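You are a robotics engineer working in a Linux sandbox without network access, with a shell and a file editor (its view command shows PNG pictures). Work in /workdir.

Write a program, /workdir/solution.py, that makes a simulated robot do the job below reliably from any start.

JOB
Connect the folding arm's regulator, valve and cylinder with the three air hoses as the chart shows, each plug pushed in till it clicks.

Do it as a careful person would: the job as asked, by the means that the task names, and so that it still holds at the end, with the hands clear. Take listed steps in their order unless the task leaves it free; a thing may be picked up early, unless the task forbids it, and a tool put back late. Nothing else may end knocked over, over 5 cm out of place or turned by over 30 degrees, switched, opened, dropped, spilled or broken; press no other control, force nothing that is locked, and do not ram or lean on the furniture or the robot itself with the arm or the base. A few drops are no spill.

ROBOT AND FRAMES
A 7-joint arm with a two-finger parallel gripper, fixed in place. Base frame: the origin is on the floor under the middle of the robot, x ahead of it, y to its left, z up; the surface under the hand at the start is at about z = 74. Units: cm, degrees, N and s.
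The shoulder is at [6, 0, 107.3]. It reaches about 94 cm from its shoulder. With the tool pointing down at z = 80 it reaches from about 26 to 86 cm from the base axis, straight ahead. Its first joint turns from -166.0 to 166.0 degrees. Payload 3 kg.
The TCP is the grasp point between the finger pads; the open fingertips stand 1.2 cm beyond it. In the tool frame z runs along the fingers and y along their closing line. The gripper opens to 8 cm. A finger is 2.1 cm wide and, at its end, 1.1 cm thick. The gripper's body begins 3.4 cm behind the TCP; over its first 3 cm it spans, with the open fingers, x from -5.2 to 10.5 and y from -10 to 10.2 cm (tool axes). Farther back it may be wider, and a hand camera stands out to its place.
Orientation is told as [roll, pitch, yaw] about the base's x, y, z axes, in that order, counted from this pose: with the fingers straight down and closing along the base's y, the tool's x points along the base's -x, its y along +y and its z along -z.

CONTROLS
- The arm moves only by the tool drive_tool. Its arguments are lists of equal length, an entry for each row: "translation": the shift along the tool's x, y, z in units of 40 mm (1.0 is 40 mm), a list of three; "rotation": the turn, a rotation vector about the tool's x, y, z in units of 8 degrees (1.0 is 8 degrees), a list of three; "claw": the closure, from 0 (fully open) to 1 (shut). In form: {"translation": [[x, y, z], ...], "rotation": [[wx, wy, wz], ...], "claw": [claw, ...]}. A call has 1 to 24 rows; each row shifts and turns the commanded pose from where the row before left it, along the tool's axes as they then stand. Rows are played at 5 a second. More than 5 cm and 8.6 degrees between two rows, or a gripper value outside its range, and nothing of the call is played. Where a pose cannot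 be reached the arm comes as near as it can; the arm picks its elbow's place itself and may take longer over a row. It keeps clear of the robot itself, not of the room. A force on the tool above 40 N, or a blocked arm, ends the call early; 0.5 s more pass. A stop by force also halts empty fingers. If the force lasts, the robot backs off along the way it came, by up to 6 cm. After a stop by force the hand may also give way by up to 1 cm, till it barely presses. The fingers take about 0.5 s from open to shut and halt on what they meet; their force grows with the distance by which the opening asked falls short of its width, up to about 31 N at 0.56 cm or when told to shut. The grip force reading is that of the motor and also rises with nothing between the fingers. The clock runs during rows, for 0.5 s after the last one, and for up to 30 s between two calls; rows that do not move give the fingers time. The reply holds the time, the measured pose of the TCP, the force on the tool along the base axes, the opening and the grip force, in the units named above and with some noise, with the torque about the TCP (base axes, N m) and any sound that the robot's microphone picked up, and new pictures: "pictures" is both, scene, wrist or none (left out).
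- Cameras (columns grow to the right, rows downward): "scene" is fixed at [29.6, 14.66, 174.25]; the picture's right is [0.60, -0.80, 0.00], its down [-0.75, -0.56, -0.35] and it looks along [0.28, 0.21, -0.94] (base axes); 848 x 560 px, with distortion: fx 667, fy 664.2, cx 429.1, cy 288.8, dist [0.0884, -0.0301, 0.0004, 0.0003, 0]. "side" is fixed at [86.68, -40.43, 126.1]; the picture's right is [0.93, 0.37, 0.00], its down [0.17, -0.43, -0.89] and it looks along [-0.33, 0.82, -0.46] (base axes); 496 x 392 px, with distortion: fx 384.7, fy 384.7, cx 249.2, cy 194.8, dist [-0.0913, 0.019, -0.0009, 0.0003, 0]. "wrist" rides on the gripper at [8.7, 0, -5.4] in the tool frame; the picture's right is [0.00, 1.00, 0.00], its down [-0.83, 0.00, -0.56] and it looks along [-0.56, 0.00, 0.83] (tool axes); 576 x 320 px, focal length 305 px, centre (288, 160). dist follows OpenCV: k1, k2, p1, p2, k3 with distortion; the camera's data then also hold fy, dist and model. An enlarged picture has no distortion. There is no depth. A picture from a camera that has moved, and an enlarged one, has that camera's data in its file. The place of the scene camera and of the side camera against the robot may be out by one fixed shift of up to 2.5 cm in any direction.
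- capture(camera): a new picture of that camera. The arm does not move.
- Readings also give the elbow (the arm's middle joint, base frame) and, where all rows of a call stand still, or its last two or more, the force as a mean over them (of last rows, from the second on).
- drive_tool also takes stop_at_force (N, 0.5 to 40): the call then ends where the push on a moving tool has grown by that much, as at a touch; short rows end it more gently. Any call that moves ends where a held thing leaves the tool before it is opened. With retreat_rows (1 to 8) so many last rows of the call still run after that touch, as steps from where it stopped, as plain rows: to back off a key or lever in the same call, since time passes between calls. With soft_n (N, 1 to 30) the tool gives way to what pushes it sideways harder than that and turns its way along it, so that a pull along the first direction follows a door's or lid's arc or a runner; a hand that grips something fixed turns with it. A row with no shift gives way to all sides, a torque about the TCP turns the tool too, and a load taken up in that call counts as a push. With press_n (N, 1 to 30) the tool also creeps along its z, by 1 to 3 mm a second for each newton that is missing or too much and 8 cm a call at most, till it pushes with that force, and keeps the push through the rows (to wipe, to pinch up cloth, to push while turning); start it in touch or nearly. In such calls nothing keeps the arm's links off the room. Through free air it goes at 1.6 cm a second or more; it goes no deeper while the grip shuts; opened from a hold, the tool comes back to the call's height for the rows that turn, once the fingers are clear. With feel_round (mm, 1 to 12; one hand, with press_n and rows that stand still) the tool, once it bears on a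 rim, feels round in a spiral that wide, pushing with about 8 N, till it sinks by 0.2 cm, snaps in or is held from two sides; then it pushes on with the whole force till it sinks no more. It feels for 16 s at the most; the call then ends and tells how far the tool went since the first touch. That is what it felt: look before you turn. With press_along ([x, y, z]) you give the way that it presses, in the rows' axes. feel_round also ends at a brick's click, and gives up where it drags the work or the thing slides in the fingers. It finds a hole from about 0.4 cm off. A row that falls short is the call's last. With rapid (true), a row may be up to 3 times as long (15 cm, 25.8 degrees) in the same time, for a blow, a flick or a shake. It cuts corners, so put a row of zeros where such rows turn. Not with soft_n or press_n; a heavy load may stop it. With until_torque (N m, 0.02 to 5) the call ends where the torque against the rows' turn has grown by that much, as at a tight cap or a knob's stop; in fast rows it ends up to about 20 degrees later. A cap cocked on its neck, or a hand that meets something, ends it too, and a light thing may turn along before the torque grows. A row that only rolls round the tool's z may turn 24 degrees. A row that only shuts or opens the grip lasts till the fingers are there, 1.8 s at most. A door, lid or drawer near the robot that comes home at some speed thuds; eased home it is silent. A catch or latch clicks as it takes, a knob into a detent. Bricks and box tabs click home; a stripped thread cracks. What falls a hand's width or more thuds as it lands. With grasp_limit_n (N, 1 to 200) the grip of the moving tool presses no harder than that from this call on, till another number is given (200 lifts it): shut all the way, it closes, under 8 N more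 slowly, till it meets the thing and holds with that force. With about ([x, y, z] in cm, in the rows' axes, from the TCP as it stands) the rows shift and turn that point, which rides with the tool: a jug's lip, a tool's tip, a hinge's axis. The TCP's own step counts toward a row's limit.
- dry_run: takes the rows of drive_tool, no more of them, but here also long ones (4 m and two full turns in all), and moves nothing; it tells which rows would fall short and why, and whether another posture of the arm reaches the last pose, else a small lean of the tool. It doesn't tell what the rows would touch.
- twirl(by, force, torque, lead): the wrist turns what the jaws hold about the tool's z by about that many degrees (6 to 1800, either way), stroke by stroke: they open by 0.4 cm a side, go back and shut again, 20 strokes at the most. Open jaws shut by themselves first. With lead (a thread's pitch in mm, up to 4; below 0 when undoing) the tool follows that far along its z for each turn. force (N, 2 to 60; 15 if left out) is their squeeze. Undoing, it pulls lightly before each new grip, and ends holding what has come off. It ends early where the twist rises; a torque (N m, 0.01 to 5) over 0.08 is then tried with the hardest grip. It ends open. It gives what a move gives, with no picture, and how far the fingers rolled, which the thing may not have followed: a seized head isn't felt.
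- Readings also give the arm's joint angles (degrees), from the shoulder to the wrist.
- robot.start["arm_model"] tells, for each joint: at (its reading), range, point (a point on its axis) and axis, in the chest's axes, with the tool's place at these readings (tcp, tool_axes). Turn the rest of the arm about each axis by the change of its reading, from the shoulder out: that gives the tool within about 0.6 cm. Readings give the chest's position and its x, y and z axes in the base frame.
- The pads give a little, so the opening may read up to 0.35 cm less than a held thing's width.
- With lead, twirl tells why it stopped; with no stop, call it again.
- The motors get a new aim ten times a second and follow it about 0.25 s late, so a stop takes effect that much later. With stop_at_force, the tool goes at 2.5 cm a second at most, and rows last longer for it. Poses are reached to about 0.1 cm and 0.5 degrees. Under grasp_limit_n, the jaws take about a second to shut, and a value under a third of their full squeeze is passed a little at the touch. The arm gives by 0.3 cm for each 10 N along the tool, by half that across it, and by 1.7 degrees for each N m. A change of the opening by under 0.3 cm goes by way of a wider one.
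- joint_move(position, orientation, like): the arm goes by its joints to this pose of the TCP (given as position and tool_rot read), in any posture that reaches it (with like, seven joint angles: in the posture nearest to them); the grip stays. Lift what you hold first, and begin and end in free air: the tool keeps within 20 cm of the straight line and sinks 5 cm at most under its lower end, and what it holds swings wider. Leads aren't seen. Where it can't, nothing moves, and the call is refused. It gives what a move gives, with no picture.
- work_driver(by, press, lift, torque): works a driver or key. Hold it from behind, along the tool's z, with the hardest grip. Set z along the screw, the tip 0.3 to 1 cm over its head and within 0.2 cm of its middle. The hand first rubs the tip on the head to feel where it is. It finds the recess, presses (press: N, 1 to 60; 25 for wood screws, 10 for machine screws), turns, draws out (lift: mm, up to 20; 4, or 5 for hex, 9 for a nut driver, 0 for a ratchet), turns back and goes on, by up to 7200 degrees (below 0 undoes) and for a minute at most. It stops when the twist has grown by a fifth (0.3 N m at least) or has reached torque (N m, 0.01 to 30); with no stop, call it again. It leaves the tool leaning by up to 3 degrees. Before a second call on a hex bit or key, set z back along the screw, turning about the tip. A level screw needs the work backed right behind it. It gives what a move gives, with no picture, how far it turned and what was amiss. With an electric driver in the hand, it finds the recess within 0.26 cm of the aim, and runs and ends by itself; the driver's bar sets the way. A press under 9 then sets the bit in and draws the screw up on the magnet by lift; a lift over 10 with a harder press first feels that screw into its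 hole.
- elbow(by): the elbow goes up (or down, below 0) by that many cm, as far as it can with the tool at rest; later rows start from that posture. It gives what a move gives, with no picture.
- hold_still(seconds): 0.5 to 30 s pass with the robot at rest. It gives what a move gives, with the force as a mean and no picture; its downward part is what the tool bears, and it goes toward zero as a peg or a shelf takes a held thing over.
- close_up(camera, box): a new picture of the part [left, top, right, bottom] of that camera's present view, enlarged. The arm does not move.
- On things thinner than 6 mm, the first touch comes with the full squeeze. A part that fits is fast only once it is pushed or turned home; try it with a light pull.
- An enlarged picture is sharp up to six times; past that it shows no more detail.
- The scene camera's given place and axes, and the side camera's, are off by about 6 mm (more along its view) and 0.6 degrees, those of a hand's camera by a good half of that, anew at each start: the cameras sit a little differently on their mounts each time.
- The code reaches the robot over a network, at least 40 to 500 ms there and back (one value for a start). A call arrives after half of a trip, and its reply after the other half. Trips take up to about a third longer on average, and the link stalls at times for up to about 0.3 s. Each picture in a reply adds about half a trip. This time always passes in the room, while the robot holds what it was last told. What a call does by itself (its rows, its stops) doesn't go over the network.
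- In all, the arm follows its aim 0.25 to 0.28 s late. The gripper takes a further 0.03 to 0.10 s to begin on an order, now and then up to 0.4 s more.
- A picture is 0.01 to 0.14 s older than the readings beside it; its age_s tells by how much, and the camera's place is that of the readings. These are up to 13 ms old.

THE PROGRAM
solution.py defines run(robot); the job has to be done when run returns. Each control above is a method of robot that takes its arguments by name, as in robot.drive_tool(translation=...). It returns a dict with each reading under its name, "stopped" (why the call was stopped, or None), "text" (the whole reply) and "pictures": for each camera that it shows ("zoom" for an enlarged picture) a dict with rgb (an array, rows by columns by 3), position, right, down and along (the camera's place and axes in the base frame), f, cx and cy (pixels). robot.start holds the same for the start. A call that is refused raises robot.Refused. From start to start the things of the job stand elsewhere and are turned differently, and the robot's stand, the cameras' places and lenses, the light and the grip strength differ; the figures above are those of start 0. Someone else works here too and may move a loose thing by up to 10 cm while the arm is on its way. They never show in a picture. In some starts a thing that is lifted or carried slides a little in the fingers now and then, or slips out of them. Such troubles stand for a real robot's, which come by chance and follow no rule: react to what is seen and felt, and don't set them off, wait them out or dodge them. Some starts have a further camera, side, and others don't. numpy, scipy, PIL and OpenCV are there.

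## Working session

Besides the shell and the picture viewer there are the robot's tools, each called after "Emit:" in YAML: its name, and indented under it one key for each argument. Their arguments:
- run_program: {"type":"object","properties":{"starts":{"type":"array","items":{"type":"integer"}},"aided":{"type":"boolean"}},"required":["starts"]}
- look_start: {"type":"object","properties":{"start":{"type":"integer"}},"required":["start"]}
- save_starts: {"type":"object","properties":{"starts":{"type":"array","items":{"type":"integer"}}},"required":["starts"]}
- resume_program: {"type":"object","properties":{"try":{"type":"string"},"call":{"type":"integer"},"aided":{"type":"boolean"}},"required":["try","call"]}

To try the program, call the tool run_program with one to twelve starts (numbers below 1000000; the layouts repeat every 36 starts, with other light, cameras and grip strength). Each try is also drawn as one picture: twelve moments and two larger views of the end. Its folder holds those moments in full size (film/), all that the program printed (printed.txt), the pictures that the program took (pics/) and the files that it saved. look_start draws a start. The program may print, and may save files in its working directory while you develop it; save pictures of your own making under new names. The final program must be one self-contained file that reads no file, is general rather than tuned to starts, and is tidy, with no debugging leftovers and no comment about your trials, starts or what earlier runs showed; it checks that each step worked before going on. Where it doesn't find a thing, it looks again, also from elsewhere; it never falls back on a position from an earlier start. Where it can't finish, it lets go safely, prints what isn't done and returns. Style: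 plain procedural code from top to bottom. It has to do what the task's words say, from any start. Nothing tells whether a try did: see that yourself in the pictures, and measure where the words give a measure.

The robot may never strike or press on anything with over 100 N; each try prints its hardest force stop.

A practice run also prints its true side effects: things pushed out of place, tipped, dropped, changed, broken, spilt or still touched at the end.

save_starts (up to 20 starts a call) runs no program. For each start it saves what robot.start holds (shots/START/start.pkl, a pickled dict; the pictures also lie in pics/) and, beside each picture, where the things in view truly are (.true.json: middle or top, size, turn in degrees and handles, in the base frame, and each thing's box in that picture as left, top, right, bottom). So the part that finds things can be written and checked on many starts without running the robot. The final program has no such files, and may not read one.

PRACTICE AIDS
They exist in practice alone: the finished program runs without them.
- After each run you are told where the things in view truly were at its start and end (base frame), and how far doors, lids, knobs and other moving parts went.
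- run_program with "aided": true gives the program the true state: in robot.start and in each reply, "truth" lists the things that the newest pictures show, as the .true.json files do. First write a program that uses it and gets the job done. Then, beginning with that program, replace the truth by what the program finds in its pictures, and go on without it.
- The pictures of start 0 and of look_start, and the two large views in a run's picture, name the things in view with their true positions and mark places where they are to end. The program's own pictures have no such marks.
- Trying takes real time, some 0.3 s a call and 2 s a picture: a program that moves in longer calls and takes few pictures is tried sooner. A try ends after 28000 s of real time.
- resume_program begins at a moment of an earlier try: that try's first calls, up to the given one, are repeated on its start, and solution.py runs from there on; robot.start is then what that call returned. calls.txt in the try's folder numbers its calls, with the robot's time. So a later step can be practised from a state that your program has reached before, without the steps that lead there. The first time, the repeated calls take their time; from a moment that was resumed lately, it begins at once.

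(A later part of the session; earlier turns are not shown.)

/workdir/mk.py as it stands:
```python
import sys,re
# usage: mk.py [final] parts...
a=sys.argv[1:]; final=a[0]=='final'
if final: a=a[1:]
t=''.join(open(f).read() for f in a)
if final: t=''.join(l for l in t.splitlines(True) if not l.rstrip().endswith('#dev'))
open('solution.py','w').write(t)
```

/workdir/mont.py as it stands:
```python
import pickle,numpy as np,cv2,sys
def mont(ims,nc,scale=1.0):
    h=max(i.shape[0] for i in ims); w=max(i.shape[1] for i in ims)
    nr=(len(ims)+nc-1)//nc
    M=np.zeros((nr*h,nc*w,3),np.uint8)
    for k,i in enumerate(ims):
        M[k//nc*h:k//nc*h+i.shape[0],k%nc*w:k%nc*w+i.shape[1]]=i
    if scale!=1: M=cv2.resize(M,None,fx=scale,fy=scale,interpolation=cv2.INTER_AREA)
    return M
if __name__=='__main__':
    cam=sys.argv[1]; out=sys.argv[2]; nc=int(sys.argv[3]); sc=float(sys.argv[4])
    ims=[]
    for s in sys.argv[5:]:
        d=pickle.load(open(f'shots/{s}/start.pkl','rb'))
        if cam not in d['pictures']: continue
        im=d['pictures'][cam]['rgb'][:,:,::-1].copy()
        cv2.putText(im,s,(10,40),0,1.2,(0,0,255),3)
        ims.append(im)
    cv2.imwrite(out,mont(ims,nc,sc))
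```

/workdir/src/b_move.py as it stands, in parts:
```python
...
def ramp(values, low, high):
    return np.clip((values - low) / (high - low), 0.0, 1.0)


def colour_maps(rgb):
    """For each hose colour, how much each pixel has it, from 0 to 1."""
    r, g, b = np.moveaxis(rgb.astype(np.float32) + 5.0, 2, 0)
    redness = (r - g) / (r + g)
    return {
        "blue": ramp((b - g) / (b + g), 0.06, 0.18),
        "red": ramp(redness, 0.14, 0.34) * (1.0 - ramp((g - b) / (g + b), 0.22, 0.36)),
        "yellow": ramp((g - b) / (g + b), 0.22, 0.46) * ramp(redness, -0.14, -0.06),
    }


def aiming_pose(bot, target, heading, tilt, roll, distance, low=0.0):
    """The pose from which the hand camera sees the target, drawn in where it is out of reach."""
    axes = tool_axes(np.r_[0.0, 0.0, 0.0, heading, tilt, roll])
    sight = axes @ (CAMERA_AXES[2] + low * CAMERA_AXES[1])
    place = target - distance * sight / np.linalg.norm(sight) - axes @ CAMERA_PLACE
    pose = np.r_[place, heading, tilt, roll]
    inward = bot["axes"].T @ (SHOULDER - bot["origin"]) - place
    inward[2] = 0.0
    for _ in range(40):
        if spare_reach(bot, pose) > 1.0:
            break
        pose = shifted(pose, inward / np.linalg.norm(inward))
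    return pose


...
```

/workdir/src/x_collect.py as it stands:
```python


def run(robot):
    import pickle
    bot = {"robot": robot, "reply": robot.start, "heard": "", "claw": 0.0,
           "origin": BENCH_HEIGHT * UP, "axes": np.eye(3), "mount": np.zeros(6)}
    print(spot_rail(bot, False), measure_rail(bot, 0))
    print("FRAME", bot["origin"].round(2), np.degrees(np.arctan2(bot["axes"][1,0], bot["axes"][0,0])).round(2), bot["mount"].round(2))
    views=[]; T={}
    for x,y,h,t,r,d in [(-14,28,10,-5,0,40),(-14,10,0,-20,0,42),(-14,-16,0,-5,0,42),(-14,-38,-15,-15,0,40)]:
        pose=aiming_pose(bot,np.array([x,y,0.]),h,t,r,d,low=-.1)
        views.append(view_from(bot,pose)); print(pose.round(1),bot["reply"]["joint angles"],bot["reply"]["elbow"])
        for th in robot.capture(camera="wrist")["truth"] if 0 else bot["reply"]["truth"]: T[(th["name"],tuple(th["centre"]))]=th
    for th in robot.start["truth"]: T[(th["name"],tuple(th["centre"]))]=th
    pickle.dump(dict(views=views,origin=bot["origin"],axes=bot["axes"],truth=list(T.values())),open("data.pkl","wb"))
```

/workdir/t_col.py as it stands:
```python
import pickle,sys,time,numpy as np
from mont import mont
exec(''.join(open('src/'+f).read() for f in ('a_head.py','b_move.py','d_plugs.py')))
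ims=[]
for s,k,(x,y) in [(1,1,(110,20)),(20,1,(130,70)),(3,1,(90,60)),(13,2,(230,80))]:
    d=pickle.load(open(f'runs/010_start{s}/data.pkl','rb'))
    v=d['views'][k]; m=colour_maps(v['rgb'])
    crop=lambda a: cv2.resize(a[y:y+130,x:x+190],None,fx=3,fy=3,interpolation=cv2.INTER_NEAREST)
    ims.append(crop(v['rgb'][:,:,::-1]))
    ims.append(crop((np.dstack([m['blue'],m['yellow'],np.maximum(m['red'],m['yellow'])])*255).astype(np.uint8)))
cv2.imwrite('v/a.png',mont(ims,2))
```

View /workdir/v/a.png

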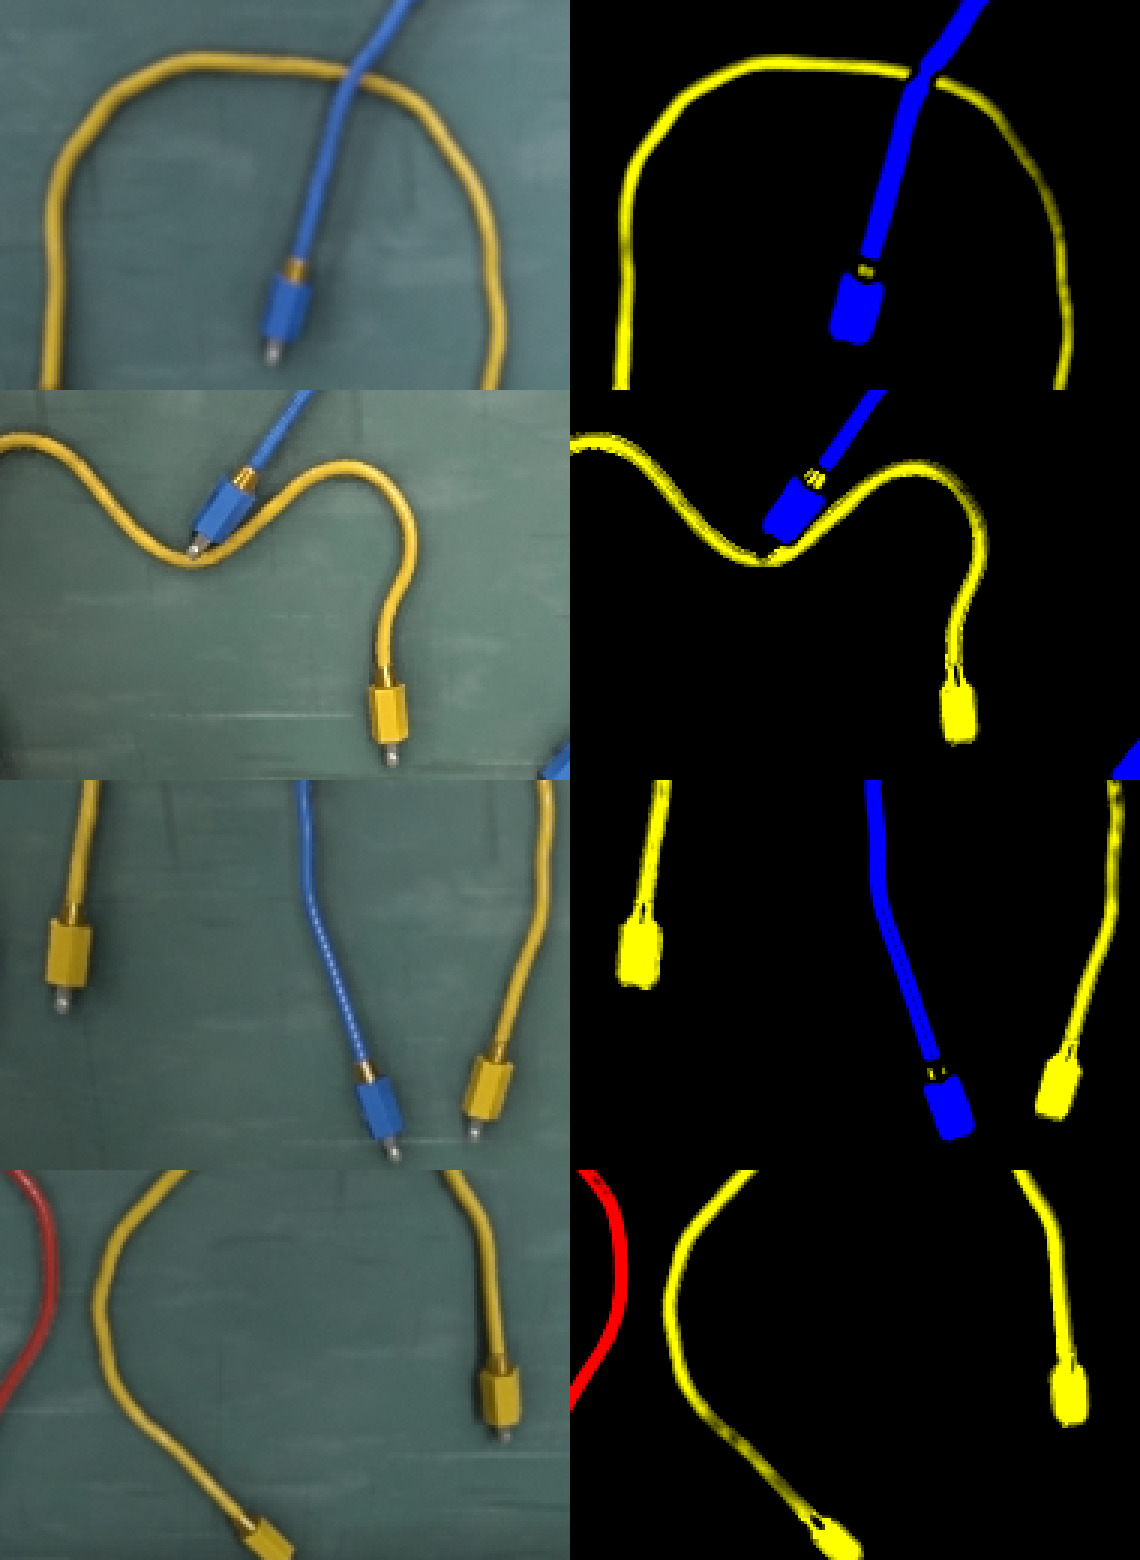

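```bash
cd /workdir && python3 - <<'E'
s=open('src/b_move.py').read()
a=s.index('def colour_maps'); b=s.index('def aiming_pose')
s=s[:a]+'''def colour_maps(rgb):
    """For each hose colour, how much each pixel has it, from 0 to 1."""
    def over_half(strength, least):
        peak = np.maximum(cv2.dilate(strength, np.ones((5, 5))), least)
        return ramp(strength / peak, 0.4, 0.75)

    r, g, b = np.moveaxis(rgb.astype(np.float32) + 5.0, 2, 0)
    redness, yellowness = (r - g) / (r + g), (g - b) / (g + b)
    return {
        "blue": over_half(0.03 - yellowness, 0.23),
        "red": over_half(redness + 0.1, 0.45) * (1.0 - ramp(yellowness, 0.2, 0.32)),
        "yellow": over_half(yellowness - 0.03, 0.36) * ramp(redness, -0.14, -0.06),
    }


'''+s[b:]
open('src/b_move.py','w').write(s)
E
python3 t_col.py; python3 t_plugs.py 1 20 | grep cand; cat t_rough.py | head -30
```

```text
  cand blue [-15.2  -0.2   0.8] [-15.37  -0.28   0.67 -18.66  -2.35] [0.11 0.12 0.11]
  cand blue [-9.  18.2  0.8] [ -9.36  18.38   0.66 -19.25   2.35] [0.13 0.12 0.09]
  cand blue [-30.   11.5   2.4] [ -30.45   10.74    0.44 -103.01   -7.18] [0.15]
  cand blue [-30.    9.8   2.4] [-30.42   9.22   0.55 -96.8   -4.88] [0.19]
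  cand yellow [-10.2 -11.5   0.8] [ -9.75 -11.59   0.58  -8.28  -0.26] [0.08 0.08 0.08]
  cand yellow [-5.8  8.   0.4] [-6.24  8.13  0.54 -6.47 -1.7 ] [0.09 0.08 0.1 ]
  cand red [-14.2 -19.8   0.8] [-13.74 -19.88   0.63  -3.21   1.33] [0.05 0.06 0.06]
  cand red [-15.2 -39.8   0.8] [-14.97 -39.85   0.57  -2.83   1.64] [0.05 0.06]
  cand blue [-16.5  -0.8   0.8] [-16.6   -0.6    0.65 -37.97  -0.91] [0.09 0.09 0.08 0.1 ]
  cand blue [-4.5 15.2  0.8] [ -4.49  15.33   0.7  -37.65   1.26] [0.09 0.07 0.07]
  cand yellow [ -5.  -13.2   0.8] [ -5.58 -13.43   0.53   5.62  -3.62] [0.14 0.18 0.18]
  cand yellow [-6.2  6.5  0.4] [-7.06  6.53  0.55  2.46 -5.74] [0.12 0.16 0.21]
  cand red [-15.  -14.2   0.8] [-14.65 -14.31   0.65  -4.03   0.66] [0.06 0.06 0.05]
  cand red [-15.2 -34.2   0.8] [-15.92 -34.2    0.64  -3.51   0.33] [0.07 0.04]
from solution import *
import pickle,time
for s in range(26):
    d=pickle.load(open(f'shots/{s}/start.pkl','rb'))
    bot={"origin": BENCH_HEIGHT * UP, "axes": np.eye(3), "mount": np.zeros(6)}
    t=time.time(); out=[]
    for n,p in d['pictures'].items():
        sc,pl,h=find_plate(make_view(bot,p,n=='wrist'),np.array([55.0, 0.0, 0.0]), 115.0, 0.6, np.arange(-90.0, 90.0, 2.5))
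        out.append(f"{n} {sc:.2f} {pl[:2].round(1)} {h}")
    print(s,*out,round(time.time()-t,1),sep=' | ')
```

View /workdir/v/a.png

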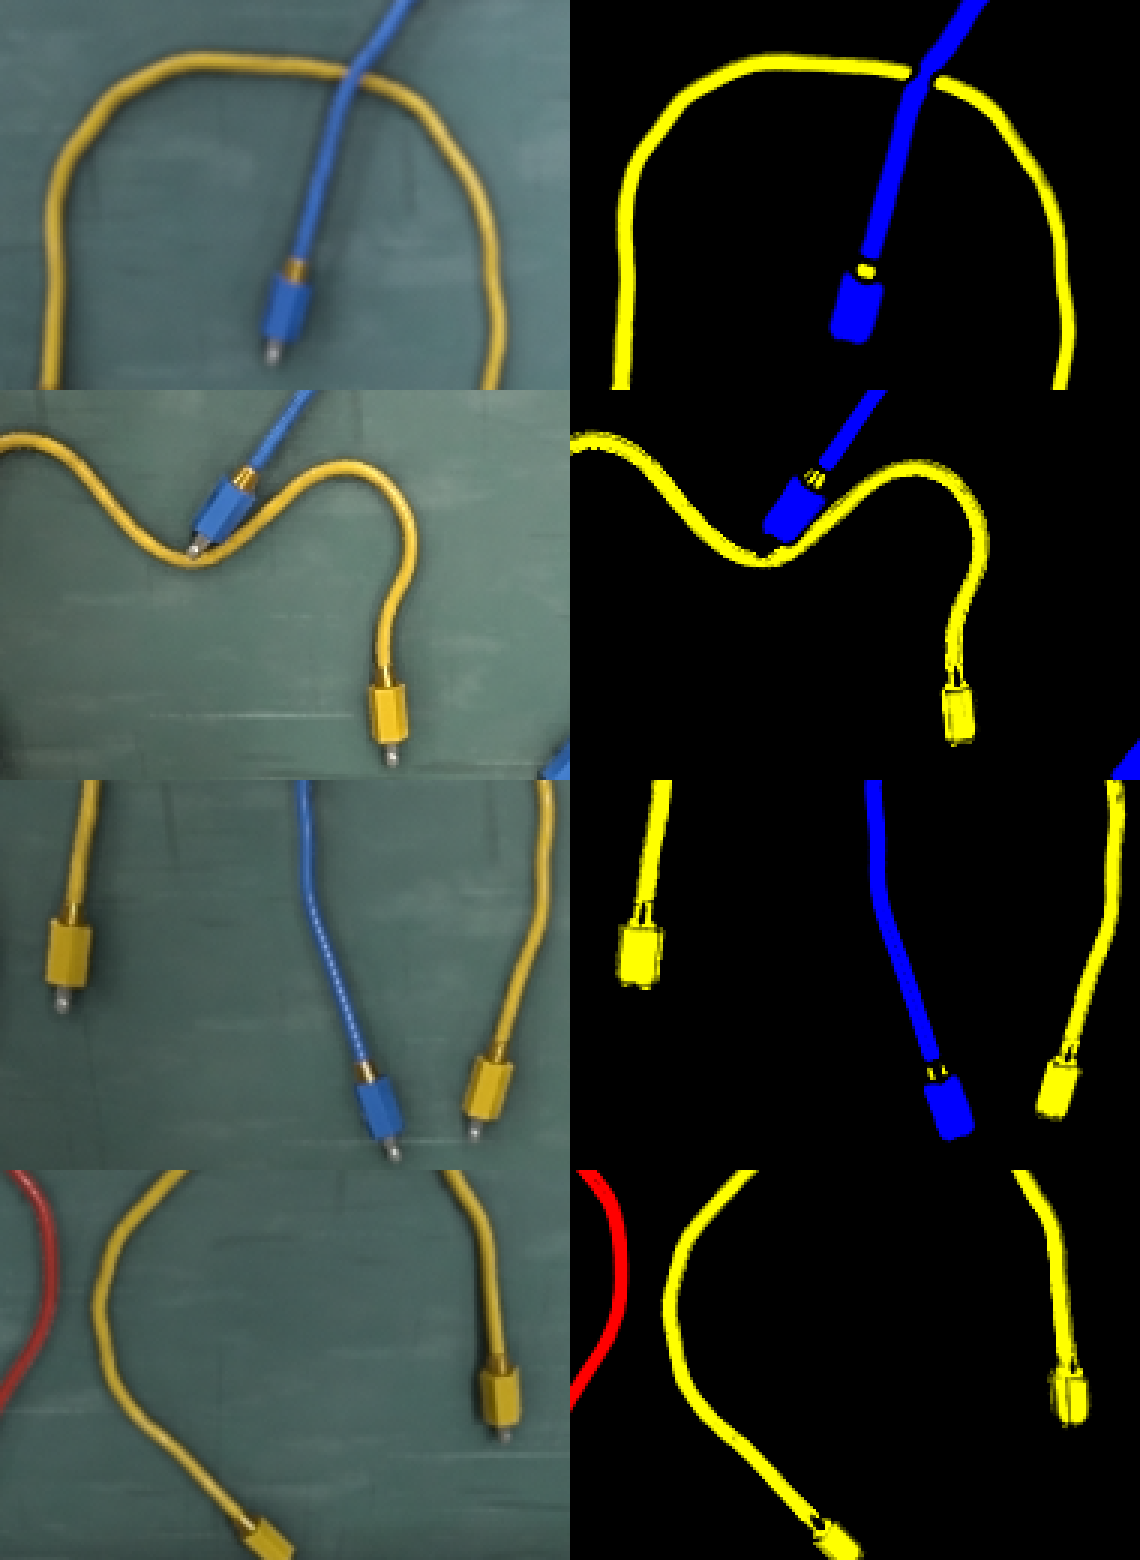

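```bash
cd /workdir && python3 - <<'E'
s=open('src/b_move.py').read()
s=s.replace("peak = np.maximum(cv2.dilate(strength, np.ones((5, 5))), least)","peak = np.clip(cv2.dilate(strength, np.ones((5, 5))), least, 1.35 * least)")
open('src/b_move.py','w').write(s)
E
python3 t_plugs.py 0 1 3 4 8 10 12 13 14 19 20 25 > v/o.txt; grep -c err v/o.txt; python3 - <<'E'
import re,numpy as np
R={}
for l in open('/workdir/v/o.txt'):
    if 'err' in l:
        R.setdefault(l.split()[1],[]).append([float(x) for x in l.split('err')[1].replace('[',' ').replace(']',' ').split()])
for c,r in R.items():
    r=np.array(r); print(c,len(r),np.median(r,0).round(2),r.std(0).round(2),np.abs(r).max(0))
E
python3 t_plugs.py 20 3| grep cand; python3 mk.py src/a_head.py src/b_move.py src/c_rail.py src/x_collect.py; python3 t_rough.py | cut -c1-110; grep -n "def \|robot\.\w*(" lib.py | head -30
```

```text
72
blue 24 [-0.03 -0.02 -0.02  0.05  1.  ] [0.24 0.08 0.23 1.4  2.93] [ 1.13  0.27  1.07  4.65 10.43]
yellow 24 [-0.04 -0.04 -0.1   0.6  -0.69] [0.09 0.07 0.04 0.54 1.46] [0.23 0.16 0.16 1.59 3.81]
red 24 [-0.07 -0.02 -0.05  0.45 -0.25] [0.09 0.06 0.06 1.33 3.48] [0.19 0.14 0.16 3.28 9.98]
  cand blue [-16.5  -0.8   0.8] [-16.6   -0.6    0.65 -37.86  -0.9 ] [0.09 0.08 0.08 0.09]
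  cand blue [-4.5 15.2  0.8] [ -4.49  15.33   0.7  -37.35   1.56] [0.09 0.07 0.06]
  cand yellow [ -5.8 -13.5   0.8] [ -5.58 -13.45   0.58   5.32  -1.82] [0.07 0.07 0.05]
  cand yellow [-7.   6.5  0.8] [-7.06  6.53  0.61  3.42 -1.71] [0.06 0.08 0.07]
  cand red [-15.  -14.2   0.8] [-14.64 -14.32   0.65  -4.43   0.78] [0.05 0.06 0.05]
  cand red [-15.2 -34.2   0.8] [-15.93 -34.2    0.63  -4.25  -2.87] [0.06 0.05]
  cand red [-17.  -33.5   2. ] [-15.92 -34.21   0.62  -3.98  -2.01] [0.05 0.05]
  cand blue [-15.   18.    0.8] [-15.37  17.95   0.64  11.93   1.03] [0.07 0.1  0.08]
  cand blue [-8.2  0.   0.8] [-8.62 -0.18  0.69 15.77  1.94] [0.08 0.11 0.1 ]
  cand yellow [-16.2 -13.2   0.8] [-15.81 -13.38   0.56 -14.06  -0.24] [0.05 0.07 0.09]
  cand yellow [-9.2  4.8  0.4] [ -9.5    4.86   0.58 -16.97  -1.32] [0.05 0.07 0.06]
  cand red [-15.2 -40.2   0.8] [-15.03 -40.43   0.65 -31.06  -9.98] [0.05 0.06]
  cand red [ -5.2 -23.    0.8] [ -5.12 -23.06   0.55 -29.49  -0.78] [0.06 0.06 0.04]
0 | scene 0.52 [62.5 46.1] 45.0 | wrist 0.40 [60.4 48.2] 45.0 | side 0.47 [60.8 45.3] 45.0 | 5.8
1 | scene 0.50 [54.4 39.7] 45.0 | wrist 0.37 [57.4 36.8] 45.0 | side 0.50 [55.7 39.3] 45.0 | 6.2
2 | scene 0.50 [63.8 44. ] 45.0 | wrist 0.37 [84.6 24. ] 45.0 | side 0.51 [63.3 43.6] 45.0 | 6.1
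3 | scene 0.46 [56.1 39.7] 45.0 | wrist 0.52 [52.3 41. ] 45.0 | side 0.49 [54.9 40.2] 45.0 | 6.3
4 | scene 0.49 [52.7 46.5] 45.0 | wrist 0.52 [52.3 47. ] 45.0 | side 0.40 [53.2 47. ] 45.0 | 6.8
5 | scene 0.55 [53.6 44. ] 45.0 | wrist 0.46 [65.  35.9] 45.0 | side 0.50 [55.  42.7] 42.5 | 7.3
6 | scene 0.49 [60.8 51.2] 45.0 | wrist 0.52 [62.5 46.1] 45.0 | side 0.44 [58.7 49.4] 42.5 | 7.5
7 | scene 0.56 [55.7 51.2] 45.0 | wrist 0.29 [81.2 26.6] 45.0 | side 0.48 [54. 52.] 45.0 | 7.1
8 | scene 0.52 [56.6 44.4] 45.0 | wrist 0.46 [66.3 33.8] 45.0 | side 0.54 [57.  43.1] 45.0 | 7.5
9 | scene 0.56 [55.3 43.1] 45.0 | wrist 0.42 [66.7 34.2] 45.0 | side 0.39 [56.7 42.7] 42.5 | 7.0
10 | scene 0.47 [64.6 36.3] 45.0 | wrist 0.45 [71.  27.4] 45.0 | side 0.35 [65.3 33.9] 47.5 | 6.9
11 | scene 0.50 [59.1 51.2] 45.0 | wrist 0.33 [81.6 26.2] 45.0 | side 0.43 [59.1 48.5] 47.5 | 6.6
12 | scene 0.50 [ 78.4 -10.7] 2.5 | wrist 0.39 [ 80.3 -27.8] -2.5 | side 0.57 [ 76.6 -12. ] 2.5 | 6.1
13 | scene 0.46 [61.6 48.6] 45.0 | wrist 0.53 [60.8 47.8] 45.0 | side 0.45 [61.3 46.4] 47.5 | 5.9
14 | scene 0.51 [62.1 33.8] 45.0 | wrist 0.53 [65.  28.3] 45.0 | side 0.52 [61.2 33. ] 45.0 | 6.6
15 | scene 0.53 [58.7 52.5] 45.0 | wrist 0.52 [62.5 46.1] 45.0 | side 0.48 [57.  52.5] 45.0 | 6.1
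16 | scene 0.47 [57.  49.9] 45.0 | wrist 0.54 [58.7 49.9] 45.0 | side 0.52 [55.6 51.7] 47.5 | 6.1
17 | scene 0.48 [65.5 46.5] 45.0 | wrist 0.55 [63.8 44. ] 45.0 | side 0.50 [65.  45.3] 45.0 | 6.6
18 | scene 0.52 [53.6 47.4] 45.0 | wrist 0.26 [74.  26.2] 45.0 | side 0.46 [52.3 46.1] 45.0 | 7.2
19 | scene 0.52 [65.  39.3] 45.0 | wrist 0.24 [84.  15.6] 42.5 | side 0.48 [63.8 39.7] 45.0 | 7.0
20 | scene 0.49 [64.2 42.7] 45.0 | wrist 0.51 [62.9 44. ] 45.0 | side 0.49 [64.6 43.1] 45.0 | 7.0
21 | scene 0.58 [52.7 40.6] 45.0 | wrist 0.47 [56.1 37.2] 45.0 | side 0.45 [51.5 39.5] 42.5 | 6.3
22 | scene 0.54 [55.3 38.9] 45.0 | wrist 0.36 [76.5 16.8] 45.0 | side 0.49 [55.3 37.2] 45.0 | 6.0
23 | scene 0.51 [53.2 42.7] 45.0 | wrist 0.37 [52.3 41. ] 45.0 | side 0.47 [54.4 44. ] 45.0 | 5.4
24 | scene 0.47 [53.1 57.3] 42.5 | wrist 0.43 [52.6 55.2] 42.5 | side 0.41 [53.3 55.4] 47.5 | 6.5
25 | scene 0.47 [53.6 39.7] 45.0 | wrist 0.43 [53.2 41. ] 45.0 | side 0.47 [54.  39.3] 45.0 | 5.5
4:def tool_R(rpy): return Rot.from_euler('xyz',rpy,degrees=True).as_matrix()@R0
5:def to_rpy(R): return Rot.from_matrix(R@R0).as_euler('xyz',degrees=True)
6:def att(yaw,tilt,roll=0): return Rot.from_euler('ZYX',[yaw,-tilt,roll],degrees=True).as_matrix()@R0
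7:def camR(p): return np.array([p['right'],p['down'],p['along']],float)
8:def Kd(p):
10:def ray(p,uv):
13:def on_z(p,uv,z):
15:def proj(p,X):
19:    def __init__(s,robot):
21:    def sync(s):
23:    def rows(s,p,R,step=3.5,rstep=7.):
30:    def go(s,p,R=None,claw=None,step=3.5,rstep=7.,**kw):
```

```bash
cd /workdir && python3 - <<'E'
import pickle
d=pickle.load(open('shots/0/start.pkl','rb'))
print([k for k in d]); print(d['arm_model'])
E
cat runs/010_start1/printed.txt | tail -12; tail -5 runs/010_start10/printed.txt;  tail -5 runs/010_start0/calls.txt | cut -c1-400; grep -rh "short" runs/*/calls.txt | head -3 | cut -c1-600
```

```text
['stopped', 'text', 'time', 'position', 'tool_rot', 'contact_force', 'wrist_torque', 'finger_gap', 'finger_force', 'joint angles', 'elbow', 'chest position', 'chest axes', 'pictures', 'arm_model']
{'at': [69.36, -1.93, 0.2, 125.83, 0.01, 56.11, 69.56], 'range': [[-164.0, 164.0], [-99.0, 99.0], [-164.0, 164.0], [6.0, 174.0], [-164.0, 164.0], [-33.0, 179.0], [-209.0, 119.0]], 'point': [[6.0, 0.0, 0.0], [6.0, 0.0, 0.0], [5.62, -1.0, 31.58], [8.5, 6.73, 31.86], [21.24, 40.91, 17.29], [21.24, 40.91, 17.29], [24.31, 49.15, 6.59]], 'axis': [[0.0, 0.0, 1.0], [-0.9358, 0.3524, 0.0], [-0.0119, -0.0316, 0.9994], [-0.9371, 0.3492, -0.0001], [0.2899, 0.7778, -0.5578], [-0.9371, 0.3492, 0.0], [0.0, -0.0002, -1.0]], 'slides': [False, False, False, False, False, False, False], 'tcp': [24.31, 49.15, -3.41], 'tool_axes': [[-1.0, -0.0001, 0.0], [-0.0001, 1.0, -0.0002], [0.0, -0.0002, -1.0]]}
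rough rail 0.46 [54.4 39.3  0. ] 45.0
plate 0.44 [ 0.85 -3.75  0.  ] 0.0
ports [-0.121  1.003  0.061 -0.022  0.525 -0.218 -0.232  0.091  0.279  0.111] 32 0.158
ports [-0.121  1.002  0.06  -0.022  0.527 -0.22  -0.232  0.087  0.273  0.112] 32 0.162
ports [-0.12   1.002  0.061 -0.022  0.528 -0.219 -0.232  0.087  0.272  0.112] 32 0.159
True True
FRAME [56.89 37.89 74.06] 44.98 [ 0.53 -0.22 -0.23  0.09  0.27  0.11]
[-21.6  26.7  30.6  10.   -5.    0. ] [126.4, -23.1, -55.4, 135.1, -19.0, 64.6, 27.9] [16.17, -2.4, 138.46]
[-13.8  10.   33.5   0.  -20.    0. ] [149.5, -10.2, -99.9, 112.4, -7.9, 86.2, 8.2] [16.25, 3.48, 138.14]
[-22.5 -16.   32.4   0.   -5.    0. ] [137.1, 16.8, -126.6, 129.4, 11.3, 65.2, -41.1] [7.31, 7.78, 139.13]
[-16.2 -37.4  31.5 -15.  -15.    0. ] [148.6, -38.5, -131.5, 76.0, -31.9, 92.3, -13.2] [29.45, -7.04, 128.6]
FRAME [63.93 37.77 73.98] 45.08 [ 0.14  0.47 -0.3  -0.34  0.56 -0.16]
[-21.6  26.7  30.6  10.   -5.    0. ] [80.4, -8.2, -19.7, 130.5, -2.7, 62.0, 7.2] [9.36, 2.71, 139.46]
[-13.8  10.   33.5   0.  -20.    0. ] [70.6, 12.5, -32.5, 101.4, 4.2, 88.1, -8.4] [14.75, 11.34, 136.6]
[-22.5 -16.   32.4   0.   -5.    0. ] [53.3, 3.1, -41.9, 115.9, -0.6, 65.9, -33.6] [15.51, 3.21, 138.42]
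[-18.3 -35.3  31.5 -15.  -15.    0. ] [25.2, 46.7, -41.9, 59.0, 19.8, 95.2, -39.7] [33.03, 6.61, 124.26]
23 29.4 s capture
24 31.9 s drive_tool
25 31.9 s capture
26 34.2 s drive_tool
27 34.3 s capture
```

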